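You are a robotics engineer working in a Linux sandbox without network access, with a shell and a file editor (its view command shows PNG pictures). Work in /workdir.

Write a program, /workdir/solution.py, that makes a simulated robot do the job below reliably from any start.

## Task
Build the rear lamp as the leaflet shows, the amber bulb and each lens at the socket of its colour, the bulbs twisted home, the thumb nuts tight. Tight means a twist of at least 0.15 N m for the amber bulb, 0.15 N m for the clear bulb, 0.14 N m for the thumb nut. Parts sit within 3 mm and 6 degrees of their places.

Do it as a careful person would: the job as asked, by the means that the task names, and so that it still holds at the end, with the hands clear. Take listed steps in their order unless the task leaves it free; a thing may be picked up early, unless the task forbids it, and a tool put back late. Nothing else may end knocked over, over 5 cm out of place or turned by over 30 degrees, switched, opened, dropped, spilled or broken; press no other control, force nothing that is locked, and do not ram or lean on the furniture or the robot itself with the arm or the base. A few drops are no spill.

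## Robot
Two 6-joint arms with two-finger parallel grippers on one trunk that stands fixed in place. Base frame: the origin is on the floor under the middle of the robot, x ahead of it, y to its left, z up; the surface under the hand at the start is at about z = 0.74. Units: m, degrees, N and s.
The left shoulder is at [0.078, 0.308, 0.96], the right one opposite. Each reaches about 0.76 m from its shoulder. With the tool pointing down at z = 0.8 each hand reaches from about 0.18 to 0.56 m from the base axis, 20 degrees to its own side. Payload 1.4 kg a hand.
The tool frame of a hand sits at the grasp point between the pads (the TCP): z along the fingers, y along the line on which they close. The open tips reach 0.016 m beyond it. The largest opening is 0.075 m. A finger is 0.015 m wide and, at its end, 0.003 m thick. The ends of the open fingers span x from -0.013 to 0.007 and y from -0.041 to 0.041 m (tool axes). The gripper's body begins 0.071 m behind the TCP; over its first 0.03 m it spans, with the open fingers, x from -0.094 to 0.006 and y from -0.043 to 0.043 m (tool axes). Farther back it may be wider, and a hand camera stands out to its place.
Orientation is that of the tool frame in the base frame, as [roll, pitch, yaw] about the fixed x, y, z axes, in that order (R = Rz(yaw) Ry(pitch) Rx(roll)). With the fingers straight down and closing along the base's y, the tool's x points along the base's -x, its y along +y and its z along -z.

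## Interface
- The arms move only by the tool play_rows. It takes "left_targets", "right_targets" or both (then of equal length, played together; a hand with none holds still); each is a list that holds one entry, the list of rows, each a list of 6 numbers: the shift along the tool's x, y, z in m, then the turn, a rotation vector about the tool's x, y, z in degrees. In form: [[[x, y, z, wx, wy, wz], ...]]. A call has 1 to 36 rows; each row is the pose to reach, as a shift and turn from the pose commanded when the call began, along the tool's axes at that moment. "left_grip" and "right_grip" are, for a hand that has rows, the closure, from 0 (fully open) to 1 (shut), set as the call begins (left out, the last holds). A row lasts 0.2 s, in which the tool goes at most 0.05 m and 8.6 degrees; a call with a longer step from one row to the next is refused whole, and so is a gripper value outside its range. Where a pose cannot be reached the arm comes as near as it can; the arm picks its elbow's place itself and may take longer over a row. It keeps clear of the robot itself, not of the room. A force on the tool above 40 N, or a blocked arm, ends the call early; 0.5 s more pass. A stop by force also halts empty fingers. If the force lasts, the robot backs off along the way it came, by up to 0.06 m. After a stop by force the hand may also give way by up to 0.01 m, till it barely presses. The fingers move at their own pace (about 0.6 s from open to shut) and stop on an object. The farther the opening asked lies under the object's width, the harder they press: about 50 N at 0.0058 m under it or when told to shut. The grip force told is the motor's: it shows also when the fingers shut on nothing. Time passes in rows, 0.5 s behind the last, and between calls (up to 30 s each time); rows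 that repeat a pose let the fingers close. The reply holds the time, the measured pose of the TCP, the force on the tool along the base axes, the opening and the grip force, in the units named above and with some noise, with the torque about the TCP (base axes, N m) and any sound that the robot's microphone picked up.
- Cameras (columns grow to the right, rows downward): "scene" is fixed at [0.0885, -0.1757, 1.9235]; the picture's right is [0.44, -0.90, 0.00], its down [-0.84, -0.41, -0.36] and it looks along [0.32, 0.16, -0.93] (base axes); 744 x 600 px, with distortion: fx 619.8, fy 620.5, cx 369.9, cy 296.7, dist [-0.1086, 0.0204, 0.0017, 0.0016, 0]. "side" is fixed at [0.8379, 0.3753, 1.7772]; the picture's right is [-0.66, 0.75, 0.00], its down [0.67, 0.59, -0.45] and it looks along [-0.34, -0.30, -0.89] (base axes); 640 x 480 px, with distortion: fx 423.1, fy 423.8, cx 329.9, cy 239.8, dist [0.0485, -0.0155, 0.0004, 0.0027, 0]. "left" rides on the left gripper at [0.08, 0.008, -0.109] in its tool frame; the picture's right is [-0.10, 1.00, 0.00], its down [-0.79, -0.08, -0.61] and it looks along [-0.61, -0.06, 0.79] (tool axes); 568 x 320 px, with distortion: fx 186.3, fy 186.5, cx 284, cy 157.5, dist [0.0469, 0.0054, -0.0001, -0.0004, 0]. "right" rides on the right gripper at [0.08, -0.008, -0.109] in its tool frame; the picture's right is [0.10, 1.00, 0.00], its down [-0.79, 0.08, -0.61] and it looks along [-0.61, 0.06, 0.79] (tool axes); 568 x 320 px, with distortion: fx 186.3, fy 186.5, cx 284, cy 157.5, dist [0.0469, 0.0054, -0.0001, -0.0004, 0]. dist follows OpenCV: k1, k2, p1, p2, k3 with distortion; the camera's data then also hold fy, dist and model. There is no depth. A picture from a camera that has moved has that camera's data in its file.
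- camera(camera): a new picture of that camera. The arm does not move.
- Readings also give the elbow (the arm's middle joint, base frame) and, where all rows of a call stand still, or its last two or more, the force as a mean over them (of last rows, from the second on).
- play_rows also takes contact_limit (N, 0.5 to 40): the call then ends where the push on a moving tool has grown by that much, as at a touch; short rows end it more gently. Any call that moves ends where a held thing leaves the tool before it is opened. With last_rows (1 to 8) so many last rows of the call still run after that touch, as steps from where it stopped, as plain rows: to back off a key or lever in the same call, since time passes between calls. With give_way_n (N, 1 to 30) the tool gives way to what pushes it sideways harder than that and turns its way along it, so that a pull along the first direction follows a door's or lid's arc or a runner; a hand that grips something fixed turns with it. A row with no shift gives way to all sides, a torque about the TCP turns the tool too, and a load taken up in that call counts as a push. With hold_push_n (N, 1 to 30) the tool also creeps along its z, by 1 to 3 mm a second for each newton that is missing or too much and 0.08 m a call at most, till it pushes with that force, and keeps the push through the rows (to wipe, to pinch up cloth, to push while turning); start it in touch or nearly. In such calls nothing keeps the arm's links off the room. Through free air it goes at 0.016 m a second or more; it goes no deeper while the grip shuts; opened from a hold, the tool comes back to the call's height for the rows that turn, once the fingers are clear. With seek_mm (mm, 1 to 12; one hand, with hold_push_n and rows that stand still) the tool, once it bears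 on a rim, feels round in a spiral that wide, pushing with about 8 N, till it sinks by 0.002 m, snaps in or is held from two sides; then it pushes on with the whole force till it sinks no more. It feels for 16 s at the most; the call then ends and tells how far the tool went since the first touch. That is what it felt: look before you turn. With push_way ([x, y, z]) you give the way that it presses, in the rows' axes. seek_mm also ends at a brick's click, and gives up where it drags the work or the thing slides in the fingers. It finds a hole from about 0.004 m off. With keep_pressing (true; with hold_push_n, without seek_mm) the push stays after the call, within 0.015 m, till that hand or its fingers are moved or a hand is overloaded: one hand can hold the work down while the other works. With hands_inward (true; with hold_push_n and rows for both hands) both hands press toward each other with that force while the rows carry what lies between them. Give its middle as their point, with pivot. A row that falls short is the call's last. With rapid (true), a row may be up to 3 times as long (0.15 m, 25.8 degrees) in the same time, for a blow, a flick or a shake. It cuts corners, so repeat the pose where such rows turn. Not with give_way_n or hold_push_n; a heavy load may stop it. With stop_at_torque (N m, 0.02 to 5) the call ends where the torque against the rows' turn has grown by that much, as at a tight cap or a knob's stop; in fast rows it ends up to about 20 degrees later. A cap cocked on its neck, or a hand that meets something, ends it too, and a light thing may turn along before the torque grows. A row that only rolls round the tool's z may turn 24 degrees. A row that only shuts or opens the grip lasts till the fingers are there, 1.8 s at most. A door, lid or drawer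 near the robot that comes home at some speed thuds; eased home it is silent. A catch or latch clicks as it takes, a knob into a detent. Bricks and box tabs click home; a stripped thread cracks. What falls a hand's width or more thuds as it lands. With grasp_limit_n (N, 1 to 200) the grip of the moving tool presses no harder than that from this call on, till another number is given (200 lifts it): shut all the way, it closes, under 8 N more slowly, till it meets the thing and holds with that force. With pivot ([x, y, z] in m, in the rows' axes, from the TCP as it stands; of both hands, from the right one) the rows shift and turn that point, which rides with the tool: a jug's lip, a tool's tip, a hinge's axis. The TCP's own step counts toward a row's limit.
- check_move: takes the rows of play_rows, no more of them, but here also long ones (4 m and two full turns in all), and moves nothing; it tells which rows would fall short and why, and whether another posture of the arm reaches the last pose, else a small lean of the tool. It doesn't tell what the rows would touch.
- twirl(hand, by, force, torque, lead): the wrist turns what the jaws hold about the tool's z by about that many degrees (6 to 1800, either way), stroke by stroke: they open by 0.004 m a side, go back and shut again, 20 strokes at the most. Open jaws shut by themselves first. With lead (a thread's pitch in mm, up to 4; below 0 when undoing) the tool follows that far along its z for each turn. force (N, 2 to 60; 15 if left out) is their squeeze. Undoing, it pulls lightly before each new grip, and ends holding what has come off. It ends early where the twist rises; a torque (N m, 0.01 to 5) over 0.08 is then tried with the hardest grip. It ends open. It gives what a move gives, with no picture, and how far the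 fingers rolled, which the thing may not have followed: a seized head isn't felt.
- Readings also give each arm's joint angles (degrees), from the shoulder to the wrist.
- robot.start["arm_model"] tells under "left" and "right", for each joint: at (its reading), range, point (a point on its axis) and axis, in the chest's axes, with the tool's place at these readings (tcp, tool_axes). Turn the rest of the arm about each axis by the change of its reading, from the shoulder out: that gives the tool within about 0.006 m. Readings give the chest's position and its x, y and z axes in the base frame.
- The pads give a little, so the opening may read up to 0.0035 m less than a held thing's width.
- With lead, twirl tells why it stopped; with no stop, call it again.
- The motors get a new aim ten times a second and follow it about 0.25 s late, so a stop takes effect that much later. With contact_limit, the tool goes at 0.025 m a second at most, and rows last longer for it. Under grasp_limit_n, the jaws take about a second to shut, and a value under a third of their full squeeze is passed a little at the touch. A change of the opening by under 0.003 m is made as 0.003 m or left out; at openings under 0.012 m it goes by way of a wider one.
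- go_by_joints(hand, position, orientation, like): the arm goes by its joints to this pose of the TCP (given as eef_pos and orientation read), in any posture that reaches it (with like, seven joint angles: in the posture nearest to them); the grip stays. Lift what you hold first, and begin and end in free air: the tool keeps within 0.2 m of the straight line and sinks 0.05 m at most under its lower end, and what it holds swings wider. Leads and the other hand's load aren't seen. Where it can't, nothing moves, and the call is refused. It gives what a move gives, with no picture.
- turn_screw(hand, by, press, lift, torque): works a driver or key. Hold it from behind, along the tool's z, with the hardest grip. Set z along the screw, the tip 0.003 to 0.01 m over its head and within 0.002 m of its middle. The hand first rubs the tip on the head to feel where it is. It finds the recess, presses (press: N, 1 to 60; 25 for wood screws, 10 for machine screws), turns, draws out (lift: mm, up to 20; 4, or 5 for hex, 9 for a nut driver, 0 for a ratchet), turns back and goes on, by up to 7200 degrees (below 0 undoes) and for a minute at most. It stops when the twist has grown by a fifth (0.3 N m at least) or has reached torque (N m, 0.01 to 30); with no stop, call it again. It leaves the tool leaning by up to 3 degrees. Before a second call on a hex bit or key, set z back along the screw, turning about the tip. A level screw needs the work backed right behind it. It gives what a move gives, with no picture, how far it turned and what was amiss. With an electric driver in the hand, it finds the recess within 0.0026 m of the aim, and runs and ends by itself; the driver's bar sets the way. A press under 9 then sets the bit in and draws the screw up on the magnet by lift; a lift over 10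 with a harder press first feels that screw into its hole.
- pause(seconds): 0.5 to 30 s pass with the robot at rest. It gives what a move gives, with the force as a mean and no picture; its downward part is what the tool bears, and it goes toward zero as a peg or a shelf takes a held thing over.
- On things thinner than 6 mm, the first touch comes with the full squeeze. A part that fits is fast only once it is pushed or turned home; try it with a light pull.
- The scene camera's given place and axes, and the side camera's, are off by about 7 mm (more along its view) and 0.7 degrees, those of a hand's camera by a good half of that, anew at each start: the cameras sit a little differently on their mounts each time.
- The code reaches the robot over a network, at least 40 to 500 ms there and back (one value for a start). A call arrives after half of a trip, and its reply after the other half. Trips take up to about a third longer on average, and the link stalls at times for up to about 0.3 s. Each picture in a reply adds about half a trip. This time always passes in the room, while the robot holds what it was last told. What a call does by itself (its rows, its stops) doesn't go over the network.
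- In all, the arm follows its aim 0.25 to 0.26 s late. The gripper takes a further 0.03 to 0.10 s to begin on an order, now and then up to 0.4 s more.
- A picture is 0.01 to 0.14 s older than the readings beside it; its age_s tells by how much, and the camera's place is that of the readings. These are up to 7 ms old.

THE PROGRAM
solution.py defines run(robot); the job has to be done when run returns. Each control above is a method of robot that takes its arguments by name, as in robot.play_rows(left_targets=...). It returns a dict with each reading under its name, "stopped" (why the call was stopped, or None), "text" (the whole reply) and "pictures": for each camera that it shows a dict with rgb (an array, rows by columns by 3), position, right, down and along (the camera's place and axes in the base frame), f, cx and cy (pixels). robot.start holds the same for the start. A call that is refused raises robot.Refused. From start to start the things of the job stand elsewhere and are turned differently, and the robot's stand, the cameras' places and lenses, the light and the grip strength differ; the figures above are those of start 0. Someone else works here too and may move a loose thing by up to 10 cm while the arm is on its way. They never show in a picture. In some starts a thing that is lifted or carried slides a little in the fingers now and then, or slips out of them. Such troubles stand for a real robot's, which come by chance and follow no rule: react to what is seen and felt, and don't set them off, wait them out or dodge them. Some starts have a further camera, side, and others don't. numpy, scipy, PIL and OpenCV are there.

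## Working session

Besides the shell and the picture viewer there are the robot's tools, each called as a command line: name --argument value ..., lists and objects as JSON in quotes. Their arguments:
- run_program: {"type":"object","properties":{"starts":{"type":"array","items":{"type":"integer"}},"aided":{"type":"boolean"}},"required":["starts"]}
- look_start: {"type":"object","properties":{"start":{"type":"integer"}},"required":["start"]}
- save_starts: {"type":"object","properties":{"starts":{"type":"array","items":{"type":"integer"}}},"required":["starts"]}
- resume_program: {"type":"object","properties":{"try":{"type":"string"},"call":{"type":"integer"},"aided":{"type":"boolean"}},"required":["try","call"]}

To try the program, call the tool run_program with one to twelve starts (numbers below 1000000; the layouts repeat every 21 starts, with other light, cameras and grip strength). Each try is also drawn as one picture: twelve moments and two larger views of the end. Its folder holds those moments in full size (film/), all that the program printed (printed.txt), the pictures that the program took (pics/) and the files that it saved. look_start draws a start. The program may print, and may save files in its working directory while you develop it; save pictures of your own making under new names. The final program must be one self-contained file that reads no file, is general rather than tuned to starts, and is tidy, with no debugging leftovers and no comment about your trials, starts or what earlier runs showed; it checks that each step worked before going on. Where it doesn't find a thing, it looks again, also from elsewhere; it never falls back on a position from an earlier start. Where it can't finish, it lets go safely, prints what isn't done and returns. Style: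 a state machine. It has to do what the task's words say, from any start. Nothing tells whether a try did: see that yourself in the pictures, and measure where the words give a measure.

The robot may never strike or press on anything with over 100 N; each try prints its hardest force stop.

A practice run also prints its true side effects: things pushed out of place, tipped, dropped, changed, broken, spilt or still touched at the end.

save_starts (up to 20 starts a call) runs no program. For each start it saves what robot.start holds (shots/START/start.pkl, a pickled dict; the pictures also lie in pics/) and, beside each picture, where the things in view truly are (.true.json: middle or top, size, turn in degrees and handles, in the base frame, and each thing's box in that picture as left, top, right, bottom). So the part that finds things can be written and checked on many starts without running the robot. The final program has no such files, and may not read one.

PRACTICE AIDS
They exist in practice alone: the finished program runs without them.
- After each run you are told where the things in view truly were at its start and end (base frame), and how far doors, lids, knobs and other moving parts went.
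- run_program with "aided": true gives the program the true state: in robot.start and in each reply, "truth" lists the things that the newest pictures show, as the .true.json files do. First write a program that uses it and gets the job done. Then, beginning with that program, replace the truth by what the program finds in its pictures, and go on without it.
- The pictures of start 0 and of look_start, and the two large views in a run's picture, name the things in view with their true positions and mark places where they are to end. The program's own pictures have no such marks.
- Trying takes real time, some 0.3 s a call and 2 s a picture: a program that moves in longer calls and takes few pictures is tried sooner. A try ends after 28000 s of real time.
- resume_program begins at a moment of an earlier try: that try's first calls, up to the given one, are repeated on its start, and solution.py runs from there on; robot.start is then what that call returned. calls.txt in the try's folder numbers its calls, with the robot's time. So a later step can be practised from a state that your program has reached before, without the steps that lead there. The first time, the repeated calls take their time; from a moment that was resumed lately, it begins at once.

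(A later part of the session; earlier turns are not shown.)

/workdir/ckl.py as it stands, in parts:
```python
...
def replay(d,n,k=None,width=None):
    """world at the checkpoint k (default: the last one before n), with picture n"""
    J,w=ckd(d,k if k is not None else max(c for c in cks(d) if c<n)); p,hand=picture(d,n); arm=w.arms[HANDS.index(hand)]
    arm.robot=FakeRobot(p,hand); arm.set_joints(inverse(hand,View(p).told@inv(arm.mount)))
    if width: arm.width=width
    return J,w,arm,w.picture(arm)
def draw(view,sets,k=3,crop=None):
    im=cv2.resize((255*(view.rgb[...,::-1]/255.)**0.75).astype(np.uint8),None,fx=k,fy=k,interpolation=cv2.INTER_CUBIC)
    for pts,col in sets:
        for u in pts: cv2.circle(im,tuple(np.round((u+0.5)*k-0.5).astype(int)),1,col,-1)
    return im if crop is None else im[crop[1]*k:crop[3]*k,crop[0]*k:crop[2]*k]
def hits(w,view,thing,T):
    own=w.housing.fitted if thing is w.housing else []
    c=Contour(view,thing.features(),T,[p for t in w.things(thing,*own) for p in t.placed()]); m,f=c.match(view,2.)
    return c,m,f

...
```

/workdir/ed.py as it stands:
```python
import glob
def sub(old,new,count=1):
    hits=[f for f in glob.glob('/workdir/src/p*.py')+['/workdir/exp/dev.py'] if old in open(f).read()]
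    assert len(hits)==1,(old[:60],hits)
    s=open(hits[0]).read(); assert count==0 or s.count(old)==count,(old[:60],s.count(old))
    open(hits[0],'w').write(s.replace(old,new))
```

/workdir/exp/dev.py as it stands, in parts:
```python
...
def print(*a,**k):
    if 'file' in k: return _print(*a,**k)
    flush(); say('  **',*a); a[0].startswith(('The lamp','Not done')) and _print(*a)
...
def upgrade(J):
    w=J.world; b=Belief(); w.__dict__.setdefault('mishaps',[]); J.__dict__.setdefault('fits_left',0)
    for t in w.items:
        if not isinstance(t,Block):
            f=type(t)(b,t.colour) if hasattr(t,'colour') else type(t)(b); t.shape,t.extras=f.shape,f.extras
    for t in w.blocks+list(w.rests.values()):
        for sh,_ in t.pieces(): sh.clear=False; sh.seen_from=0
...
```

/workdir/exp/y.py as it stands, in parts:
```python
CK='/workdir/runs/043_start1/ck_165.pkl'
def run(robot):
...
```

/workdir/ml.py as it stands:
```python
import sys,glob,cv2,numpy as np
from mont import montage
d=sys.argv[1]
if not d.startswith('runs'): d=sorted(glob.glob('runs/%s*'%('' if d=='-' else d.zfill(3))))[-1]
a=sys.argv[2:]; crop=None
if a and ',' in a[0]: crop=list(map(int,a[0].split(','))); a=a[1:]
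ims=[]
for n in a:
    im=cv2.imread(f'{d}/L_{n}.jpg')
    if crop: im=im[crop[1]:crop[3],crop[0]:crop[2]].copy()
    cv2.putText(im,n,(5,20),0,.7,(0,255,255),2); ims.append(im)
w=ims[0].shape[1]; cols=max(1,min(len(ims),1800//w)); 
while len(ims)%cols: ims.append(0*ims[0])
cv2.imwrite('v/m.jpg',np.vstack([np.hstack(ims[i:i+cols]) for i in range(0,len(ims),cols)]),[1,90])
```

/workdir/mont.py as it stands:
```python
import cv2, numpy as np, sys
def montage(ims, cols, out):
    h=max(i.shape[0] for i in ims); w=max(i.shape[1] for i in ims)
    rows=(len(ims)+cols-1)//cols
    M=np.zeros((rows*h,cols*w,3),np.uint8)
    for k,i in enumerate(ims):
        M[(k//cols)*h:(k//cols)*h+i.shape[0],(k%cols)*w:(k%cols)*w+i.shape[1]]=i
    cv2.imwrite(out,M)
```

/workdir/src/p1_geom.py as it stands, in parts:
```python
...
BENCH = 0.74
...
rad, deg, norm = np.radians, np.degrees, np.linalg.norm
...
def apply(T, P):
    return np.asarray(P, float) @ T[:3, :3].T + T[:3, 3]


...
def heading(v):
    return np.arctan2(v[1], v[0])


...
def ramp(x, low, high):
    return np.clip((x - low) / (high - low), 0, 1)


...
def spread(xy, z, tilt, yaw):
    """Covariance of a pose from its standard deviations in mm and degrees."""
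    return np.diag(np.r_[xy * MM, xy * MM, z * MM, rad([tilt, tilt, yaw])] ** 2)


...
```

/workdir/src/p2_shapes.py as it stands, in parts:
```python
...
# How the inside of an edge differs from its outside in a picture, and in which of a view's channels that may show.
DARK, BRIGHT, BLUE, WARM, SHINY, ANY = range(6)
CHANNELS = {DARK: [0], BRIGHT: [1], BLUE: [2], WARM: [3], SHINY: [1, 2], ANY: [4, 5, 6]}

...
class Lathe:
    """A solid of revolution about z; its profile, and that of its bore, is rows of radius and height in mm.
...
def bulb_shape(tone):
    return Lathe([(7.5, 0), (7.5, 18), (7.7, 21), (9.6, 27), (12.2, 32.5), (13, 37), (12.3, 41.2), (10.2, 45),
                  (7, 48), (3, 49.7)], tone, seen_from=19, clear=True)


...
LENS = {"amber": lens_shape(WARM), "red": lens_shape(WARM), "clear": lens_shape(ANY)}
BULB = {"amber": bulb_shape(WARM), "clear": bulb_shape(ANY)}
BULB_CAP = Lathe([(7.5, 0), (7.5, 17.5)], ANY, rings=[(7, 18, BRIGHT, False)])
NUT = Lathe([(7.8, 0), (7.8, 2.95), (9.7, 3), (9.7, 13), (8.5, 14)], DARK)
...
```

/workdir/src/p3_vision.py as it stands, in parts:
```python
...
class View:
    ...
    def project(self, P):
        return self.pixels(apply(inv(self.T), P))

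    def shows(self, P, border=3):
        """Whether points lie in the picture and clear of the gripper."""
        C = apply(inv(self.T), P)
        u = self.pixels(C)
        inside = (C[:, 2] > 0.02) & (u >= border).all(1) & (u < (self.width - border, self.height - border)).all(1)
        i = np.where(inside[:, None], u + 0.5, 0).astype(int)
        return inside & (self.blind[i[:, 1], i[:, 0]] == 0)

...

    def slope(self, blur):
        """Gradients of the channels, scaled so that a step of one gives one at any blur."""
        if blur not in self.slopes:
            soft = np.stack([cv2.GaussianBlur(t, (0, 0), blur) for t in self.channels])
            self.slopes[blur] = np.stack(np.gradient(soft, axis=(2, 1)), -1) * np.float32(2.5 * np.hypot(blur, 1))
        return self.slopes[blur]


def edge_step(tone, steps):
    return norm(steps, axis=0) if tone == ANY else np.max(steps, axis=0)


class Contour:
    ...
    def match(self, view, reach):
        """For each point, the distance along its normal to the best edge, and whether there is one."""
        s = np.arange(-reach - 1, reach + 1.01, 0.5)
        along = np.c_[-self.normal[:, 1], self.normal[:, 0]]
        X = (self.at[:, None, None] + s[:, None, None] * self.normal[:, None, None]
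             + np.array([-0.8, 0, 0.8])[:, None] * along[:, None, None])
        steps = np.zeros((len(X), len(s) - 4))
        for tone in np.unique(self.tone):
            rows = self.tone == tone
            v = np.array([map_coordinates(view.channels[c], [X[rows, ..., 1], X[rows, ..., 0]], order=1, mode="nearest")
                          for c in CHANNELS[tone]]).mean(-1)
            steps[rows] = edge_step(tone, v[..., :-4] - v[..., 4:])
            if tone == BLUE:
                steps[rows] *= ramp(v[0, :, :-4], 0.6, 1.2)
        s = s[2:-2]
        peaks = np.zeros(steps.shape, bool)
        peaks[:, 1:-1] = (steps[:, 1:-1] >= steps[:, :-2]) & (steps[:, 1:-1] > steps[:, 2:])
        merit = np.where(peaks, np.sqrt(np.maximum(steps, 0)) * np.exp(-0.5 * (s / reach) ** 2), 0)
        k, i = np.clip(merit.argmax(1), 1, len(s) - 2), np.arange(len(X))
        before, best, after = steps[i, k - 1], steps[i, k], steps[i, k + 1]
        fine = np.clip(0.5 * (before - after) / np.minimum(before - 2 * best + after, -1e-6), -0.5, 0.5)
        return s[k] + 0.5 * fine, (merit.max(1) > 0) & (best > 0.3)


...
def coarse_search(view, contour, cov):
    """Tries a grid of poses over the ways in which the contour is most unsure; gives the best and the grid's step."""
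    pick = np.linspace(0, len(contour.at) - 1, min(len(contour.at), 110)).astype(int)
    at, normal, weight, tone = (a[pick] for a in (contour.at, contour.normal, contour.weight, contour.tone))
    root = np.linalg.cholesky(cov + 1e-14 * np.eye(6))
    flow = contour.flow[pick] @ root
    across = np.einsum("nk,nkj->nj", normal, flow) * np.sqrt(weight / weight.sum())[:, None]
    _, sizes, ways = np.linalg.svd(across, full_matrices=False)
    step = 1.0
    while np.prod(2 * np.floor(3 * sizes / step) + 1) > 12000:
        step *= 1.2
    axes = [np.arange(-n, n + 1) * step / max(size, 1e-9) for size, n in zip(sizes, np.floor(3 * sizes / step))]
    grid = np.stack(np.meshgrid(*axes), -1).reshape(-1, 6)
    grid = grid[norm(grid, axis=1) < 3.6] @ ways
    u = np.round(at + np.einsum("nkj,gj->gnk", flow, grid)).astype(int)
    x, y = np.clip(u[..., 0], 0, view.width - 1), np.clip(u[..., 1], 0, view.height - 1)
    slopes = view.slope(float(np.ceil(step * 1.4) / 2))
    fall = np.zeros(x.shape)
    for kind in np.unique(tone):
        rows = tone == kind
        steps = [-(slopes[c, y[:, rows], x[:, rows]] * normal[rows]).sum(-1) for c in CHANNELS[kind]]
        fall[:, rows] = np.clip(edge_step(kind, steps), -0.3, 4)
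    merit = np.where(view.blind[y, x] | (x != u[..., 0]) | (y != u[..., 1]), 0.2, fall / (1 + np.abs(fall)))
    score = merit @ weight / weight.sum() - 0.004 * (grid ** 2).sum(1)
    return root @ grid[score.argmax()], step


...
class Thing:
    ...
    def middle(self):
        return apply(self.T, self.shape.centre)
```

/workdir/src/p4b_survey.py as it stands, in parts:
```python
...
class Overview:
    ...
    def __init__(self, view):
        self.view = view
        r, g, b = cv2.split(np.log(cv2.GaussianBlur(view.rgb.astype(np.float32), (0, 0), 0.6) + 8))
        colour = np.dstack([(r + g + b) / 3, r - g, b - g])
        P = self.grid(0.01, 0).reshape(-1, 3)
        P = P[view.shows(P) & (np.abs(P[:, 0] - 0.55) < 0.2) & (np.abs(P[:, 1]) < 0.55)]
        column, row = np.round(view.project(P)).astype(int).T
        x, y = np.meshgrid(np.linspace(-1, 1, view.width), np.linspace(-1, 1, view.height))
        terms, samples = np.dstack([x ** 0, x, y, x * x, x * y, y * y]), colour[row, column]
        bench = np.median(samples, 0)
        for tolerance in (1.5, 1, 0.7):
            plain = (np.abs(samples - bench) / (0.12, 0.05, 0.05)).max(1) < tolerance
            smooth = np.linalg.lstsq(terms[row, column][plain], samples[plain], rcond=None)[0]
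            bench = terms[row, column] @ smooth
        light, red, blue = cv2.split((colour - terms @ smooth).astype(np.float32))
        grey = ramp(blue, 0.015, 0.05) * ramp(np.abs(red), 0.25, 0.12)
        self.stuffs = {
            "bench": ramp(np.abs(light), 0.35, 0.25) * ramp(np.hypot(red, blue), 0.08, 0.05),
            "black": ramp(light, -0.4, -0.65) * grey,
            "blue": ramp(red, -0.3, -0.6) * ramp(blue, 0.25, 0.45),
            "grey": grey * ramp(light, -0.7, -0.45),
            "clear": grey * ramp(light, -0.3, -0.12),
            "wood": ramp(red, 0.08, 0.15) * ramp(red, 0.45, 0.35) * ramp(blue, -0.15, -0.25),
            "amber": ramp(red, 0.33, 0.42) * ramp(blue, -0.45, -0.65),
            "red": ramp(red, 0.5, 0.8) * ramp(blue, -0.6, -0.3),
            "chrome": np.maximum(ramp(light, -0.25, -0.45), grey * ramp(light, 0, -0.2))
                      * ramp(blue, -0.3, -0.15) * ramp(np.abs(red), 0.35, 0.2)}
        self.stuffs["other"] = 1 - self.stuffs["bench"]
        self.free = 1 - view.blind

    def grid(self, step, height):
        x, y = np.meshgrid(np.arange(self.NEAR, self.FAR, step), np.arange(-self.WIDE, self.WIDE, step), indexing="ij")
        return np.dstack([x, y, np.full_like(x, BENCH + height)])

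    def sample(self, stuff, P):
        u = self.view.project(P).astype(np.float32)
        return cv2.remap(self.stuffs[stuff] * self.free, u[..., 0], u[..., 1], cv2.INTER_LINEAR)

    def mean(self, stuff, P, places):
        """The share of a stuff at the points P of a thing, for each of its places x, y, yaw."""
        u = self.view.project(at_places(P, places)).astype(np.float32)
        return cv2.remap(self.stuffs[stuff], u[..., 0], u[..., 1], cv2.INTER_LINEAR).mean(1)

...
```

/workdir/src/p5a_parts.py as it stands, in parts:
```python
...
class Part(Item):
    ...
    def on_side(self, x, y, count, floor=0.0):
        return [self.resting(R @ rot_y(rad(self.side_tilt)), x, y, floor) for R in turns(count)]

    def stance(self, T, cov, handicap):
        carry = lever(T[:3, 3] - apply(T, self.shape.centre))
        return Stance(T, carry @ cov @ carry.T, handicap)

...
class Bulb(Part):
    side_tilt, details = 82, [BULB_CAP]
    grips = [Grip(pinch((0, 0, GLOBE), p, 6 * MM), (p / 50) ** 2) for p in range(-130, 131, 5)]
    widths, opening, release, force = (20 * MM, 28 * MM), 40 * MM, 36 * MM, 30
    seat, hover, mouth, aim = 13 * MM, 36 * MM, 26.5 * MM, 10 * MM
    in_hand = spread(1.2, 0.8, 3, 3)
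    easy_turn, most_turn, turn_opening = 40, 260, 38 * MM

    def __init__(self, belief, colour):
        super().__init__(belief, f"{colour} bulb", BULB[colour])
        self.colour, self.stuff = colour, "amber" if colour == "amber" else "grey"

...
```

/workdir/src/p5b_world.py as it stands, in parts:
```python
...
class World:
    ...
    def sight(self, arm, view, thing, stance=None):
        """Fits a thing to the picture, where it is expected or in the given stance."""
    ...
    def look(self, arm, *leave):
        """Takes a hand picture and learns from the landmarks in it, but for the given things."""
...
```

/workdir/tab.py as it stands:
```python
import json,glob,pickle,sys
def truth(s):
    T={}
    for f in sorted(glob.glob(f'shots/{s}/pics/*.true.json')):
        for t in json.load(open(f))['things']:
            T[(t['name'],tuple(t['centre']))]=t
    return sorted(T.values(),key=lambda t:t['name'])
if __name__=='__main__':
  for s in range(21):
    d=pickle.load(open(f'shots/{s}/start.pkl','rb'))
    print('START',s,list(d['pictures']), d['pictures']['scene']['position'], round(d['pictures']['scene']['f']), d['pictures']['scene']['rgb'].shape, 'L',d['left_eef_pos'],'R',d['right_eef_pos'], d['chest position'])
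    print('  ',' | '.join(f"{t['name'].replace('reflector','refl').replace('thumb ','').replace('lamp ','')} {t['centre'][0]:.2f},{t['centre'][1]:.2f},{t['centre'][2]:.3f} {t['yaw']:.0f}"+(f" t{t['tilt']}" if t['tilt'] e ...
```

```bash
cd /workdir && grep -n "clear bulb" runs/043_start4/log.txt | sed -n '3,30p' | cut -c1-220; python3 ml.py runs/043_start4 39 351 353 359
```

```text
18:INSPECT clear bulb @33 t62
19:  L37 housing 0.93/127e[-2,1,0] | clear bulb 0.82~0.82/50e[-2,3,0]t82/82 | amber bulb 0.82~0.83/89e[-2,2,0]t82/82
20:INSPECT clear bulb @37 t78
21:  L39 housing 0.89/94e[-3,2,0] | clear bulb 0.59>0.72/54e[2,2,1]t82/81
47:  pick clear bulb [424.3  12.1 751.1] left cost 4.2 lean 3 pitch 85 -> [530.  405.4 747.7]
48:  L77 housing 0.92/138e[-2,3,0] | seal 0.98/275e[0,2,0] | clear bulb 0.57~0.67/58e[-2,6,0]t82/82
49:  L79 housing 0.86/116e[-2,3,0] | seal 0.96/278e[0,2,0] | clear bulb 0.69>0.80/64e[-2,4,0]t82/86
52:  L84 clear bulb 0.83/39e[0,3,1]t82/84
53:  L86 refl 0.80/177e[-3,4,0] | refl? 0.48/175e[1,2,0] | clear bulb 0.64/39e[-1,5,-2]t80/83
54:  release clear bulb off [-1.   0.   0.1] tilt 0.1 F [-0.9  0.4  1.2]
55:  L90 refl 0.77/159e[-2,4,0] | refl? 0.54/154e[2,2,0] | clear bulb 0.85>0.86/59e[-1,4,0]t81/83
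167:FETCH clear bulb @285 t540
168:  pick clear bulb [446.1 188.5 751.9] left cost 5.8 lean 37 pitch 45 -> [ 461.8 -103.8  756.6]
169:  L290 seal 1.00/250e[-1,3,0] | clear bulb? 0.53~0.51/54e[3,4,1]t82/81
170:  ** fetch: the clear bulb is not where it was
171:RECOVER clear bulb @290 t554
172:INSPECT clear bulb @292 t558
173:  L295 housing 0.75/373e[-2,4,0] | seal 0.81/114e[-1,4,0] | clear bulb 0.56~0.64/55e[3,2,1]t82/81
174:FETCH clear bulb @295 t564
175:  pick clear bulb [526.8 428.1 751. ] left cost 9.0 lean 29 pitch 55 -> [ 460.5 -102.8  756.6]
176:  L299 seal 0.98/178e[-1,4,0] | clear bulb 0.63>0.75/63e[-1,0,-2]t81/82
177:  L301 seal 0.93/121e[-1,4,0] | clear bulb 0.58>0.70/72e[0,1,-1]t81/80
180:  L308 clear bulb 0.69/47e[-2,2,-1]t81/81
181:FIT clear bulb @308 t584
182:  L311 housing 0.89/306e[-2,3,0] | clear bulb 0.87/46e[0,4,-3]t2/2
183:  L313 housing 0.86/463e[-2,4,0] | red lens 0.78/135e[-2,3,0] | nut 1.00/61e[-1,4,0] | clear bulb 0.95/46e[0,5,-4]
185:  release clear bulb off [0.9 0.9 2.4] tilt 0.8 F [-3.1  5.7  2.6]
186:TURN clear bulb @322 t613
```

View /workdir/v/m.jpg

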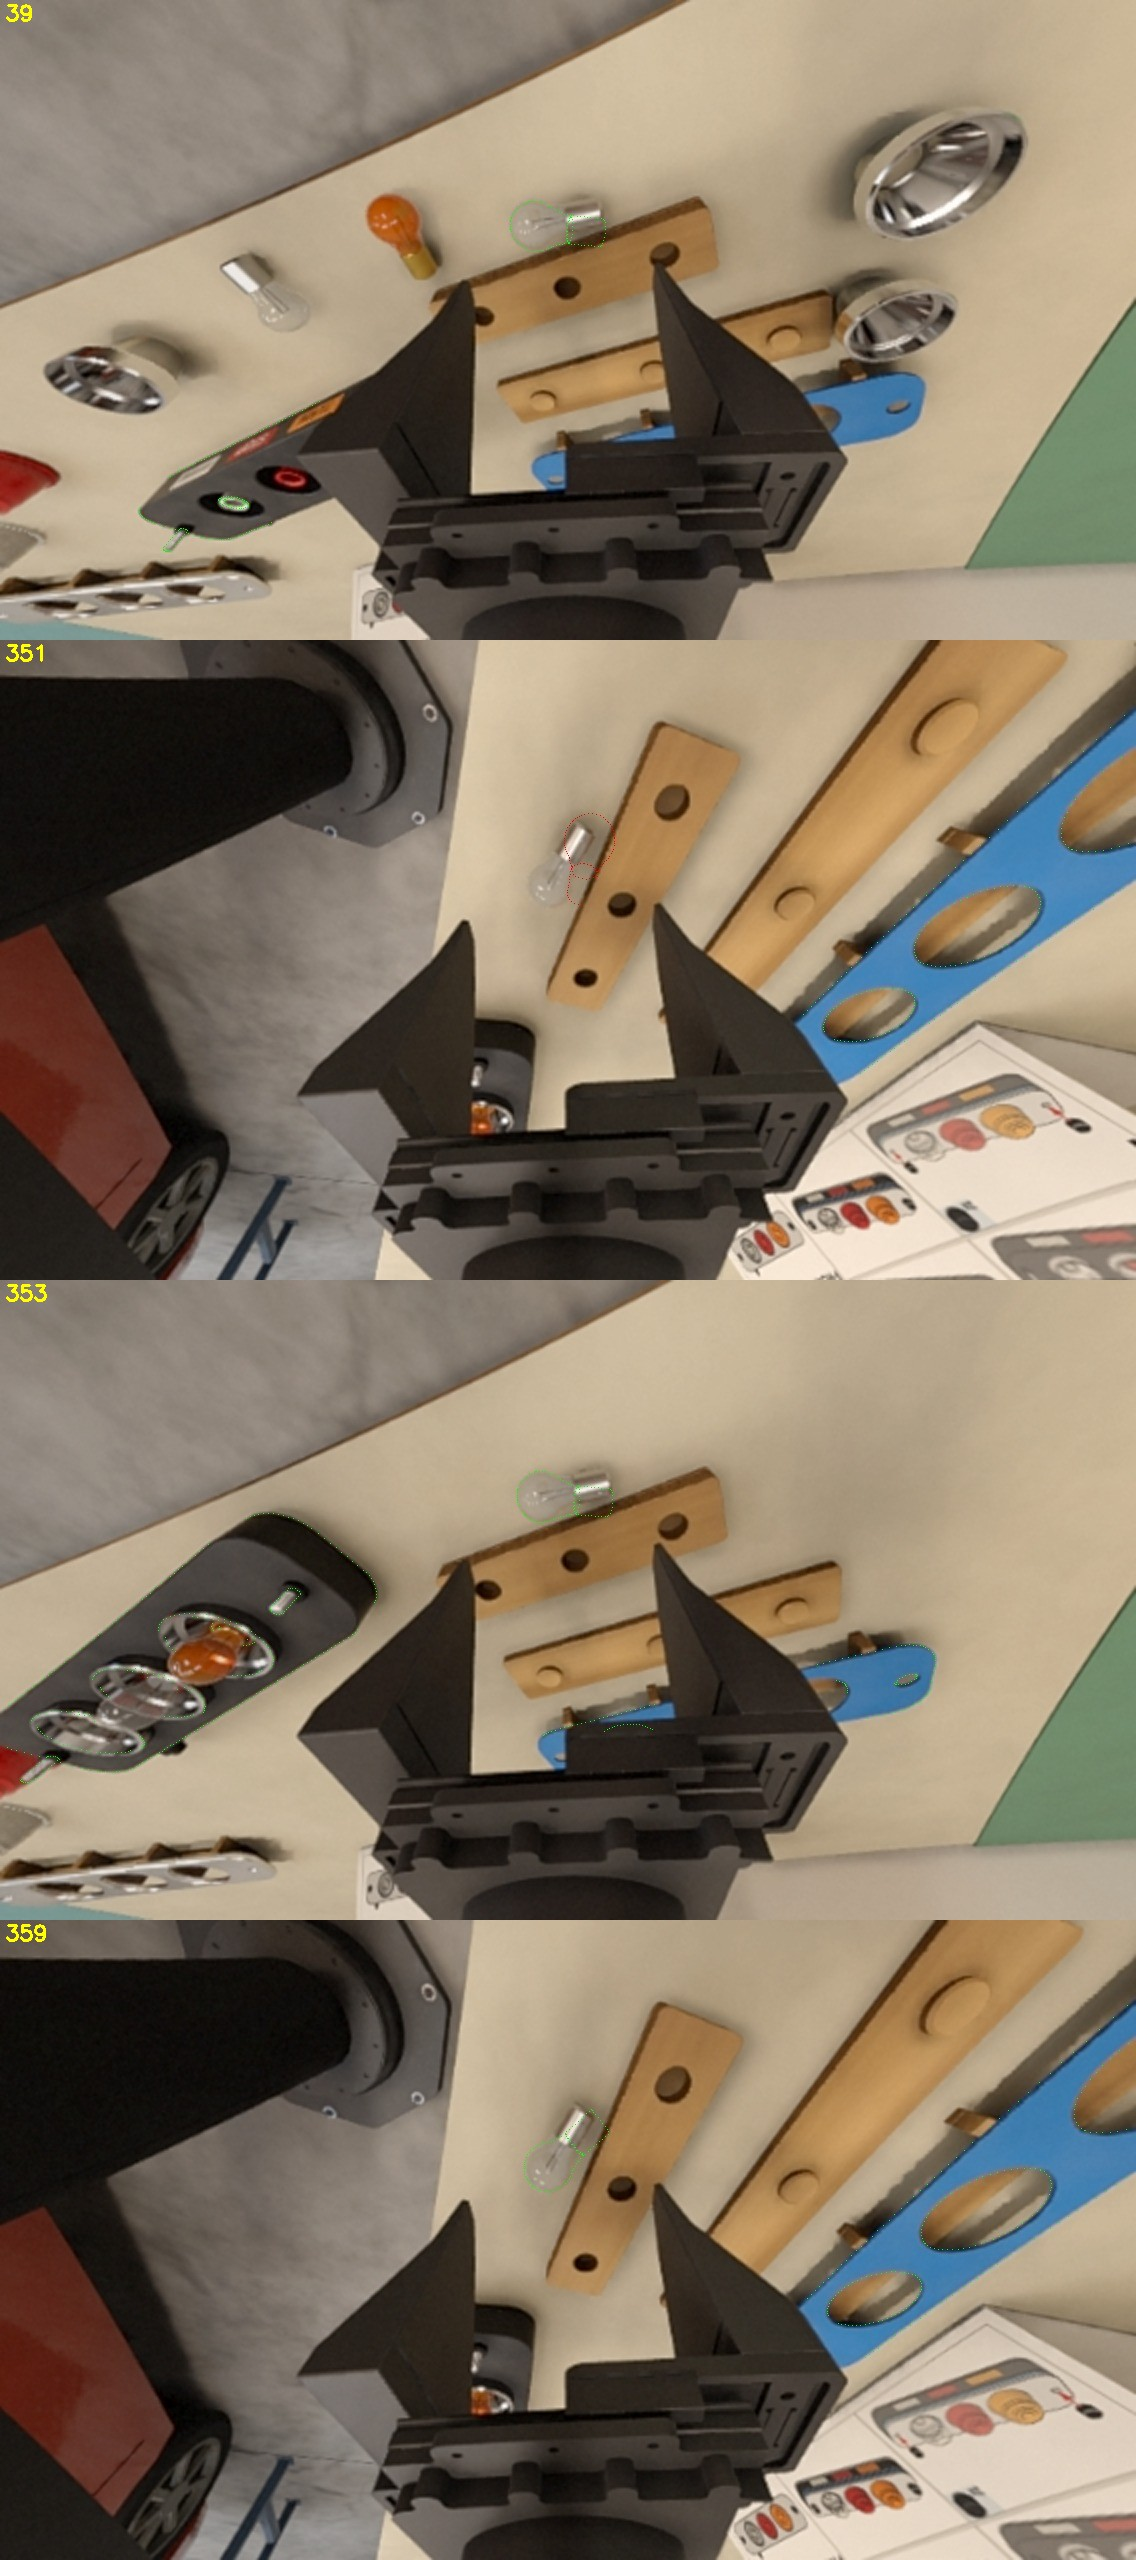

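```bash
cd /workdir && cat > t16.py <<'E'
from ckl import *
d='runs/043_start4'
ims=[]
for n in (39,290,295,351,353,359,367):
    J,w,arm,view=replay(d,n,k=353 if n>300 else 292 if n>200 else 39)
    b=min((t for t in w.bulbs if t.status<3),key=lambda t:norm(t.middle()[:2]-(.445,.187)))
    w.look(arm,b)
    x,y,_=b.middle(); o=[]
    for T in b.on_side(x,y,24):
        s=w.sight(arm,view,b,b.stance(T,spread(6,1,3,6),0))
        if s.length: o.append((round(s.fit,2),round(s.length),round(deg(heading(s.T[:3,2]))),(apply(s.T,b.shape.centre)*1e3).round().astype(int).tolist()[:2],s))
    o.sort(key=lambda r:-r[0]); print(n,round(deg(heading(b.T[:3,2]))),[r[:4] for r in o[:4]])
    c,m,f=hits(w,view,b,o[0][4].T); ok=f&(np.abs(m)<c.tolerance); u=c.at.mean(0).astype(int)
    ims.append(draw(view,[(c.at[ok],(0,255,0)),(c.at[~ok],(0,0,255))],6,(u[0]-35,u[1]-35,u[0]+35,u[1]+35)))
ims+=[0*ims[0]]
cv2.imwrite('v/m.jpg',np.vstack([np.hstack(ims[:4]),np.hstack(ims[4:])]))
E
python3 t16.py; python3 -c "
import tab
for t in tab.truth(4):
    if 'bulb' in t['name']: print(t)" | cut -c1-300
```

```text
39 -121 [(np.float64(0.81), 53, -92, [439, 187]), (np.float64(0.71), 55, -122, [444, 187]), (np.float64(0.71), 55, -122, [444, 187]), (np.float64(0.69), 55, -121, [445, 187])]
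290 -121 [(np.float64(0.83), 53, -103, [443, 188]), (np.float64(0.63), 52, 59, [446, 193]), (np.float64(0.58), 49, -144, [451, 185]), (np.float64(0.51), 45, 122, [457, 187])]
295 -121 [(np.float64(0.62), 53, 118, [449, 195]), (np.float64(0.62), 52, -137, [449, 184]), (np.float64(0.57), 51, -163, [452, 180]), (np.float64(0.55), 52, -88, [450, 187])]
351 -121 [(np.float64(0.64), 28, -19, [466, 192]), (np.float64(0.59), 56, 115, [452, 196]), (np.float64(0.54), 55, 63, [446, 196]), (np.float64(0.53), 49, -131, [448, 186])]
353 -121 [(np.float64(0.62), 55, -120, [447, 188]), (np.float64(0.6), 55, -121, [447, 188]), (np.float64(0.55), 54, -128, [448, 187]), (np.float64(0.54), 51, -74, [449, 189])]
359 -121 [(np.float64(0.58), 51, -102, [453, 191]), (np.float64(0.55), 52, -133, [448, 185]), (np.float64(0.54), 52, -102, [453, 191]), (np.float64(0.52), 35, 141, [463, 192])]
367 -121 [(np.float64(0.65), 51, -119, [445, 187]), (np.float64(0.57), 39, 149, [462, 200]), (np.float64(0.57), 51, -101, [452, 188]), (np.float64(0.56), 50, -135, [448, 186])]
{'name': 'amber bulb', 'centre': [0.424, 0.104, 0.751], 'size': [0.026, 0.026, 0.05], 'yaw': -74.0, 'tilt': 82, 'foot_top_z': [0.731, 0.77], 'box': [365, 256, 384, 270]}
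{'name': 'bulb block', 'centre': [0.483, 0.176, 0.748], 'size': [0.17, 0.04, 0.016], 'yaw': -90.0, 'tilt': 0, 'foot_top_z': [0.74, 0.756], 'box': [348, 268, 406, 329]}
{'name': 'clear bulb', 'centre': [0.426, 0.007, 0.751], 'size': [0.026, 0.026, 0.05], 'yaw': 123.0, 'tilt': 82, 'foot_top_z': [0.731, 0.77], 'box': [341, 232, 358, 246]}
{'name': 'clear bulb', 'centre': [0.443, 0.185, 0.751], 'size': [0.026, 0.026, 0.05], 'yaw': 15.0, 'tilt': 82, 'foot_top_z': [0.731, 0.77], 'box': [383, 281, 398, 301]}
```

```bash
cd /workdir && cp -r src src_v2 && cat > ed1.py <<'E'
from ed import sub
sub('''DARK, BRIGHT, BLUE, WARM, SHINY, ANY = range(6)
CHANNELS = {DARK: [0], BRIGHT: [1], BLUE: [2], WARM: [3], SHINY: [1, 2], ANY: [4, 5, 6]}''',
'''DARK, BRIGHT, BLUE, WARM, SHINY, ANY, GREY = range(7)
CHANNELS = {DARK: [0], BRIGHT: [1], BLUE: [2], WARM: [3], SHINY: [1, 2], ANY: [4, 5, 6], GREY: [4, 5, 6]}''')
sub('''    def slope(self, blur):''','''    @functools.cached_property
    def against_bench(self):
        """How much lighter, redder and bluer each pixel is than the bench would be there."""
        r, g, b = cv2.split(np.log(cv2.GaussianBlur(self.rgb.astype(np.float32), (0, 0), 0.6) + 8))
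        colour = np.dstack([(r + g + b) / 3, r - g, b - g])
        P = np.mgrid[0.36:0.75:0.01, -0.55:0.55:0.01, BENCH:1].reshape(3, -1).T
        column, row = np.round(np.vstack([self.project(P[self.shows(P)]), self.centre])).astype(int).T
        x, y = np.meshgrid(np.linspace(-1, 1, self.width), np.linspace(-1, 1, self.height))
        terms, samples = np.dstack([x ** 0, x, y, x * x, x * y, y * y]), colour[row, column]
        smooth = np.outer(np.eye(6)[0], np.median(samples, 0))
        for tolerance in (1.5, 1, 0.7):
            A, miss = terms[row, column], samples - terms[row, column] @ smooth
            plain = (np.abs(miss) / (0.12, 0.05, 0.05)).max(1) < tolerance
            smooth += np.linalg.solve(A[plain].T @ A[plain] + np.eye(6) / 10, A[plain].T @ miss[plain])
        return cv2.split((colour - terms @ smooth).astype(np.float32))

    def suits(self, tone, u):
        """How far the pixels u may lie inside an edge of a tone."""
        if tone == BLUE:
            return ramp(sample(self.channels[2], u), 0.6, 1.2)
        return ramp(sample(self.against_bench[2], u), 0.0, 0.035) if tone == GREY else 1

    def slope(self, blur):''')
sub('''def edge_step(tone, steps):
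    return norm(steps, axis=0) if tone == ANY else np.max(steps, axis=0)''','''def sample(image, u):
    return map_coordinates(image, [u[..., 1], u[..., 0]], order=1, mode="nearest")


def edge_step(tone, steps):
    return norm(steps, axis=0) if tone in (ANY, GREY) else np.max(steps, axis=0)''')
sub('''            v = np.array([map_coordinates(view.channels[c], [X[rows, ..., 1], X[rows, ..., 0]], order=1, mode="nearest")
                          for c in CHANNELS[tone]]).mean(-1)
            steps[rows] = edge_step(tone, v[..., :-4] - v[..., 4:])
            if tone == BLUE:
                steps[rows] *= ramp(v[0, :, :-4], 0.6, 1.2)
''','''            v = np.array([sample(view.channels[c], X[rows]) for c in CHANNELS[tone]]).mean(-1)
            steps[rows] = edge_step(tone, v[..., :-4] - v[..., 4:]) * view.suits(tone, X[rows, :-4, 1])
''')
sub('''        fall[:, rows] = np.clip(edge_step(kind, steps), -0.3, 4)''','''        fall[:, rows] = np.clip(edge_step(kind, steps), -0.3, 4) * view.suits(kind, u[:, rows] - normal[rows] * (1 + step))''')
sub('''        r, g, b = cv2.split(np.log(cv2.GaussianBlur(view.rgb.astype(np.float32), (0, 0), 0.6) + 8))
        colour = np.dstack([(r + g + b) / 3, r - g, b - g])
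        P = self.grid(0.01, 0).reshape(-1, 3)
        P = P[view.shows(P) & (np.abs(P[:, 0] - 0.55) < 0.2) & (np.abs(P[:, 1]) < 0.55)]
        column, row = np.round(view.project(P)).astype(int).T
        x, y = np.meshgrid(np.linspace(-1, 1, view.width), np.linspace(-1, 1, view.height))
        terms, samples = np.dstack([x ** 0, x, y, x * x, x * y, y * y]), colour[row, column]
        bench = np.median(samples, 0)
        for tolerance in (1.5, 1, 0.7):
            plain = (np.abs(samples - bench) / (0.12, 0.05, 0.05)).max(1) < tolerance
            smooth = np.linalg.lstsq(terms[row, column][plain], samples[plain], rcond=None)[0]
            bench = terms[row, column] @ smooth
        light, red, blue = cv2.split((colour - terms @ smooth).astype(np.float32))
''','''        light, red, blue = view.against_bench
''')
sub('''"clear": bulb_shape(ANY)}''','''"clear": bulb_shape(GREY)}''')
sub('''BULB_CAP = Lathe([(7.5, 0), (7.5, 17.5)], ANY, rings=[(7, 18, BRIGHT, False)])''','''BULB_CAP = {colour: Lathe([(7.5, 0), (7.5, 17.5)], tone, rings=[(7, 18, BRIGHT, False)])
            for colour, tone in (("amber", ANY), ("clear", GREY))}''')
sub('''    side_tilt, details = 82, [BULB_CAP]''','''    side_tilt = 82''')
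sub('''        self.colour, self.stuff = colour, "amber" if colour == "amber" else "grey"''','''        self.colour, self.details = colour, [BULB_CAP[colour]]
        self.stuff = "amber" if colour == "amber" else "grey"''')
sub('''f=type(t)(b,t.colour) if hasattr(t,'colour') else type(t)(b); t.shape,t.extras=f.shape,f.extras''','''f=type(t)(b,t.colour) if hasattr(t,'colour') else type(t)(b); t.shape,t.extras=f.shape,f.extras
            if 'details' in f.__dict__: t.details=f.details''')
E
python3 ed1.py && python3 t16.py && cat > t17.py <<'E'
from ckl import *
ims=[]
for d,n in (('runs/043_start4',359),('runs/043_start4',353),('runs/043_start4',313),('runs/043_start1',int(sys.argv[1]))):
    J,w,arm,view=replay(d,n)
    g=ramp(view.against_bench[2],0,.1)
    ims.append(np.hstack([view.rgb[...,::-1],np.dstack([g*255]*3).astype(np.uint8)]))
cv2.imwrite('v/m2.jpg',np.vstack(ims))
E
grep -n "clear lens" runs/043_start1/log.txt | grep -v survey | tail -60 | head -30 | cut -c1-200
```

```text
39 -121 [(np.float64(0.85), 54, -104, [441, 186]), (np.float64(0.83), 54, -104, [441, 186]), (np.float64(0.7), 51, -91, [439, 186]), (np.float64(0.64), 54, -120, [444, 186])]
290 -121 [(np.float64(0.75), 53, -99, [443, 189]), (np.float64(0.68), 53, -111, [445, 188]), (np.float64(0.67), 53, -113, [445, 188]), (np.float64(0.67), 53, -110, [445, 188])]
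295 -121 [(np.float64(0.84), 54, -103, [443, 187]), (np.float64(0.82), 54, -104, [443, 187]), (np.float64(0.7), 52, -92, [441, 187]), (np.float64(0.64), 54, -115, [445, 187])]
351 -121 [(np.float64(0.79), 50, -102, [442, 187]), (np.float64(0.7), 49, -108, [444, 187]), (np.float64(0.69), 51, -94, [441, 187]), (np.float64(0.67), 51, -94, [441, 187])]
353 -121 [(np.float64(0.8), 55, -103, [443, 188]), (np.float64(0.74), 55, -101, [443, 188]), (np.float64(0.72), 53, -91, [442, 188]), (np.float64(0.65), 55, -115, [445, 187])]
359 -121 [(np.float64(0.68), 50, -107, [443, 186]), (np.float64(0.68), 50, -107, [443, 186]), (np.float64(0.66), 51, -93, [441, 186]), (np.float64(0.64), 52, -95, [441, 187])]
367 -121 [(np.float64(0.79), 50, -102, [442, 186]), (np.float64(0.78), 50, -102, [442, 186]), (np.float64(0.69), 49, -108, [443, 186]), (np.float64(0.64), 51, -93, [440, 187])]
604:  L940 bezel? 0.64/89e[-6,8,-1] | nut? 1.00/15e[-6,10,0] | nut 0.80/64e[-6,11,-1] | clear lens 0.37>0.64/128e[11,4,3]t180/1
605:FETCH clear lens @941 t1695
606:  pick clear lens [ 520.2 -256.4  761.5] right cost 2.5 lean 31 pitch 30 -> [459.7 -12.6 775.6]
607:  L943 bezel? 0.68/115e[-6,8,-1] | nut 1.00/29e[-6,10,0] | clear lens? 0.31>0.51/147e[11,4,3]t180/1
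608:  ** fetch: the clear lens is not where it was
609:RECOVER clear lens @943 t1698
610:INSPECT clear lens @945 t1701
611:  L947 housing? 0.51/267e[-2,10,0] | bezel 0.93/245e[-6,8,-1] | nut 1.00/37e[-6,10,0] | clear lens? 0.30>0.50/130e[11,4,3]t180/1
612:  L949 bezel 0.82/106e[-6,8,-1] | nut? 1.00/18e[-6,10,0] | nut 1.00/39e[-6,10,-1] | clear lens 0.55>0.58/122e[12,5,0]t180/16
613:FETCH clear lens @949 t1710
614:  pick clear lens [ 521.3 -254.9  759.4] right cost 2.6 lean 33 pitch 20 -> [459.5 -12.7 775.6]
615:  L951 housing? 0.65/201e[-2,10,0] | bezel 1.00/106e[-6,8,-1] | nut 0.97/56e[-5,10,0] | clear lens? 0.21>0.53/130e[12,5,0]t180/16
616:  ** fetch: the clear lens is not where it was
617:RECOVER clear lens @951 t1714
618:INSPECT clear lens @953 t1718
619:  L955 housing 0.76/292e[-1,10,0] | bezel 0.78/143e[-6,8,-1] | nut 1.00/33e[-6,10,0] | clear lens 0.55>0.61/116e[15,13,-1]t180/13
620:FETCH clear lens @955 t1721
621:  pick clear lens [ 523.8 -246.7  758.3] right cost 2.8 lean 8 pitch 20 -> [460.4 -12.6 775.5]
622:  L957 bezel? 0.62/95e[-6,8,-1] | nut 1.00/35e[-5,10,0] | nut 1.00/71e[-6,10,-1] | clear lens 0.50>0.61/173e[4,8,8]t180/2
623:FETCH clear lens @958 t1725
624:  pick clear lens [ 512.5 -251.9  767. ] right cost 2.4 lean 3 pitch 5 -> [460.7 -12.7 775.5]
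625:  L960 bezel 0.89/252e[-5,8,-1] | nut 1.00/28e[-5,10,0] | clear lens 0.39>0.62/140e[-5,-2,-3]t180/12
626:FETCH clear lens @961 t1730
627:  pick clear lens [ 504.1 -261.5  756.1] right cost 2.3 lean 4 pitch 10 -> [460.6 -12.6 775.5]
628:  L963 bezel 0.91/289e[-5,8,-1] | nut 1.00/39e[-5,10,0] | clear lens 0.60~0.61/138e[-6,-1,-2]t180/13
629:  L965 bezel 0.94/270e[-5,8,-1] | nut 1.00/45e[-5,10,0] | nut 0.73/32e[-6,10,-1] | clear lens 0.59~0.52/147e[-6,-2,-1]t180/14
632:  ** fetch: the grip on the clear lens is 63 mm wide
633:RECOVER clear lens @968 t1738
634:INSPECT clear lens @970 t1741
635:  L972 nut 1.00/31e[-6,10,0] | nut 1.00/34e[-7,10,-1] | clear lens 0.30>0.64/145e[1,5,8]t180/19
```

```bash
cd /workdir && n=$(grep -n "clear lens slipped" runs/043_start1/log.txt | cut -d: -f1); sed -n "$((n-42)),$((n+8))p" runs/043_start1/log.txt | cut -c1-220
```

```text
  astray 0.96 d15.0 [-1.   2.8  6.7] t11
  rub in
  L679 housing 0.66~0.42/266e[-6,11,0] | seal? 0.50>0.96/479e[-2,11,-7]t11/0
  L684 housing? 0.41/472e[-6,11,0]
  stir [-2.   0.5  7.9] [2.1 1.1 4.9]
  stir [-0.8  1.4  7.8] [-3.2 -1.4  1.2]
CHECK seal @688 t1301
  seated 0.74 d1.7 [ 0.9  0.8 -0.9] t0
  astray 0.88 d5.5 [0.6 1.9 2.1] t4
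  L691 housing 0.69~0.69/373e[-3,10,0] | seal 0.74~0.88/328e[-4,11,0]
FETCH red lens @691 t1304
  pick red lens [ 461.5 -545.7  759.2] right cost 0.9 lean 5 pitch 5 -> [439.8 -84.6 775.7]
  L693 amber lens? 0.67/127e[-4,8,0] | red lens 0.85/158e[-6,8,0]
  L695 amber lens 0.81/162e[-4,8,0] | red lens 0.86/166e[-5,8,0]
  settled [-0.1  0.5 -1.7] 1
  shut 57.8 23.5 z25
  L701 red lens 0.96/106e[-6,6,1]t0/3
FIT red lens @701 t1320
  L704 housing? 0.46>0.55/319e[-3,10,0]
  ** fit: the housing is not where it was
RECOVER red lens @704 t1331
  L706 red lens 0.92/111e[-5,9,1]t5/2
FIT red lens @706 t1333
  L708 housing 0.59~0.61/414e[-3,9,0] | red lens 0.80/111e[-4,9,-1]t4/1
  L710 housing? 0.49/361e[-3,9,0] | red lens 0.81/110e[-4,9,0]t5/1
  settled [0.8 0.1 0.5] 1
  stir [ 0.8 -0.2  7.1] [1.6 0.1 6.2]
  release red lens off [ 2.  -1.4  2.2] tilt 0.4 F [2.7 0.7 4.1]
CHECK red lens @716 t1352
  seated 0.88 d1.8 [ 1.4 -0.8  0.4] t0
  astray 0.87 d3.4 [ 2.3 -1.8 -0.9] t2
  L719 housing 0.64~0.62/317e[-1,10,0] | red lens 0.88~0.87/124e[-1,12,1]
FETCH amber lens @719 t1355
  pick clear lens [ 516.1 -344.4  759.8] right cost 1.0 lean 15 pitch 15 -> [460.6 -12.6 775.6]
  L721 bezel? 0.65/89e[-5,9,-1] | amber lens 0.86/130e[-4,8,0] | nut 1.00/37e[-4,10,0] | nut 1.00/60e[-6,10,0] | clear lens 0.80/153e[-4,10,1]
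  L723 bezel? 0.64/88e[-5,9,-1] | amber lens 0.85/137e[-5,8,0] | nut 0.96/25e[-4,10,0] | nut 1.00/67e[-6,10,0] | clear lens 0.86/154e[-4,10,1]
  settled [ 1.4 -0.5  1.7] 1
  shut 58.1 23.7 z30
  L729 clear lens 0.89/112e[-4,8,2]t1/3
FIT clear lens @729 t1369
  ** fit: the right arm stopped: stopped in row 13 (right hand): the held thing left the tool; the commanded pose is now the measured one
RECOVER clear lens @730 t1372
  ** recover: the clear lens slipped out
RECOVER clear lens @732 t1375
INSPECT housing @733 t1376
  !! 734 right hand out of reach, approached as far as the arm can: row 2 (row 2: joint 4 at its end (1 is at the shoulder); short by 0.022 m and 1.0 degrees)
  L737 housing 0.71~0.71/467e[-2,11,0]
INSPECT clear lens @737 t1381
  L739 bezel 0.79/76e[-5,9,-1] | nut? 0.65/28e[-4,10,0] | clear lens? 0.22>0.26/125e[-2,83,1]t180/2
  L741 housing? 0.61/449e[-2,11,0] | bezel 0.79/184e[-5,9,-1] | nut? 0.60/38e[-4,10,0] | clear lens? 0.15>0.17/125e[-2,83,1]t180/2
  L743 housing? 0.44/318e[-2,11,0] | bezel 0.99/111e[-5,9,-1] | nut 0.98/48e[-4,10,0] | clear lens? 0.18>0.18/85e[-2,83,1]t180/2
```

```bash
cd /workdir && grep -E "^7(2[4-9]|3[0-3]) " runs/043_start1/trace.txt | cut -c1-200; grep -E "^ *7(2[8-9]|3[0-3]) " runs/043_start1/calls.txt | cut -c1-250; python3 ml.py runs/043_start1 729 737 704 691; ls runs/043_start1/pics | tail -3; grep -n "left the tool" -B6 runs/043_start1/log.txt | head -24 | cut -c1-200
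```

```text
724 r glide pick_up tcp [ 515.1 -344.6   32.2] inH [-234.2 -134.9   31.4] lag  w 74.9 0.1 [0.4 0.  2.3] -0.08
725 r settle pick_up tcp [ 514.2 -344.3   30.7] inH [-234.1 -134.    29.9] lag  w 74.9 0.1 [0.  1.2 2.1] -0.08
726 r shut pick_up tcp [ 514.6 -344.6   30.2] inH [-234.3 -134.4   29.5] lag  w 58.1 24.9 [-0.2 -0.8  0.2] -0.02
727 r shut pick_up tcp [ 514.6 -344.3   30.2] inH [-234.  -134.3   29.4] lag  w 58.1 23.7 [ 0.7  0.2 -0.2] 0.01
728 r glide rise tcp [ 513.8 -344.2   74.2] inH [-234.  -134.5   44.1] lag  w 58.1 24.2 [ 1.2  0.1 -2.3] 0.02
730 r travel go tcp [ 505.3 -180.1  128.6] inH [-76.8 -85.1  99.6] lag  w 33.1 0.0 [-1.2 -0.8 -1.8] 0.06
731 r resync glide tcp [ 505.  -179.9  129.2] inH [-76.7 -84.7 100.2] lag  w 13.2 0.2 [-1.7 -0.3 -0.5] 0.01
732 r glide rise tcp [ 507.3 -178.3  174.7] inH [-74.6 -86.4 145.7] lag  w 0.5 0.0 [-0.7 -0.1 -2.5] 0.03
733 r open recover tcp [ 521.9 -174.7  245. ] inH [-68.2 -99.  244.5] lag  w 14.4 0.0 [-1.8 -0.1  0.7] -0.02
728 1368.9 s play_rows
729 1369.0 s camera
730 1372.4 s play_rows
731 1373.2 s go_by_joints
732 1375.1 s play_rows
733 1375.9 s play_rows
996_right.png
999_right.json
999_right.png
256-  settled [ 0.9 -0.1  1.2] 1
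257-  stir [1.6 0.4 8.3] [-2.7 -3.7  7.3]
258-  stir [1.9 0.6 8.7] [-2.2  0.9 -0.1]
259-  ** fit: the reflector does not go in
260-RECOVER reflector @456 t876
261-  L458 refl? 0.44>0.54/54e[-8,3,3]t21/1
262:  ** recover: the right arm stopped: stopped in row 7 (right hand): the held thing left the tool; the commanded pose is now the measured one
--
399-  L721 bezel? 0.65/89e[-5,9,-1] | amber lens 0.86/130e[-4,8,0] | nut 1.00/37e[-4,10,0] | nut 1.00/60e[-6,10,0] | clear lens 0.80/153e[-4,10,1]
400-  L723 bezel? 0.64/88e[-5,9,-1] | amber lens 0.85/137e[-5,8,0] | nut 0.96/25e[-4,10,0] | nut 1.00/67e[-6,10,0] | clear lens 0.86/154e[-4,10,1]
401-  settled [ 1.4 -0.5  1.7] 1
402-  shut 58.1 23.7 z30
403-  L729 clear lens 0.89/112e[-4,8,2]t1/3
404-FIT clear lens @729 t1369
405:  ** fit: the right arm stopped: stopped in row 13 (right hand): the held thing left the tool; the commanded pose is now the measured one
```

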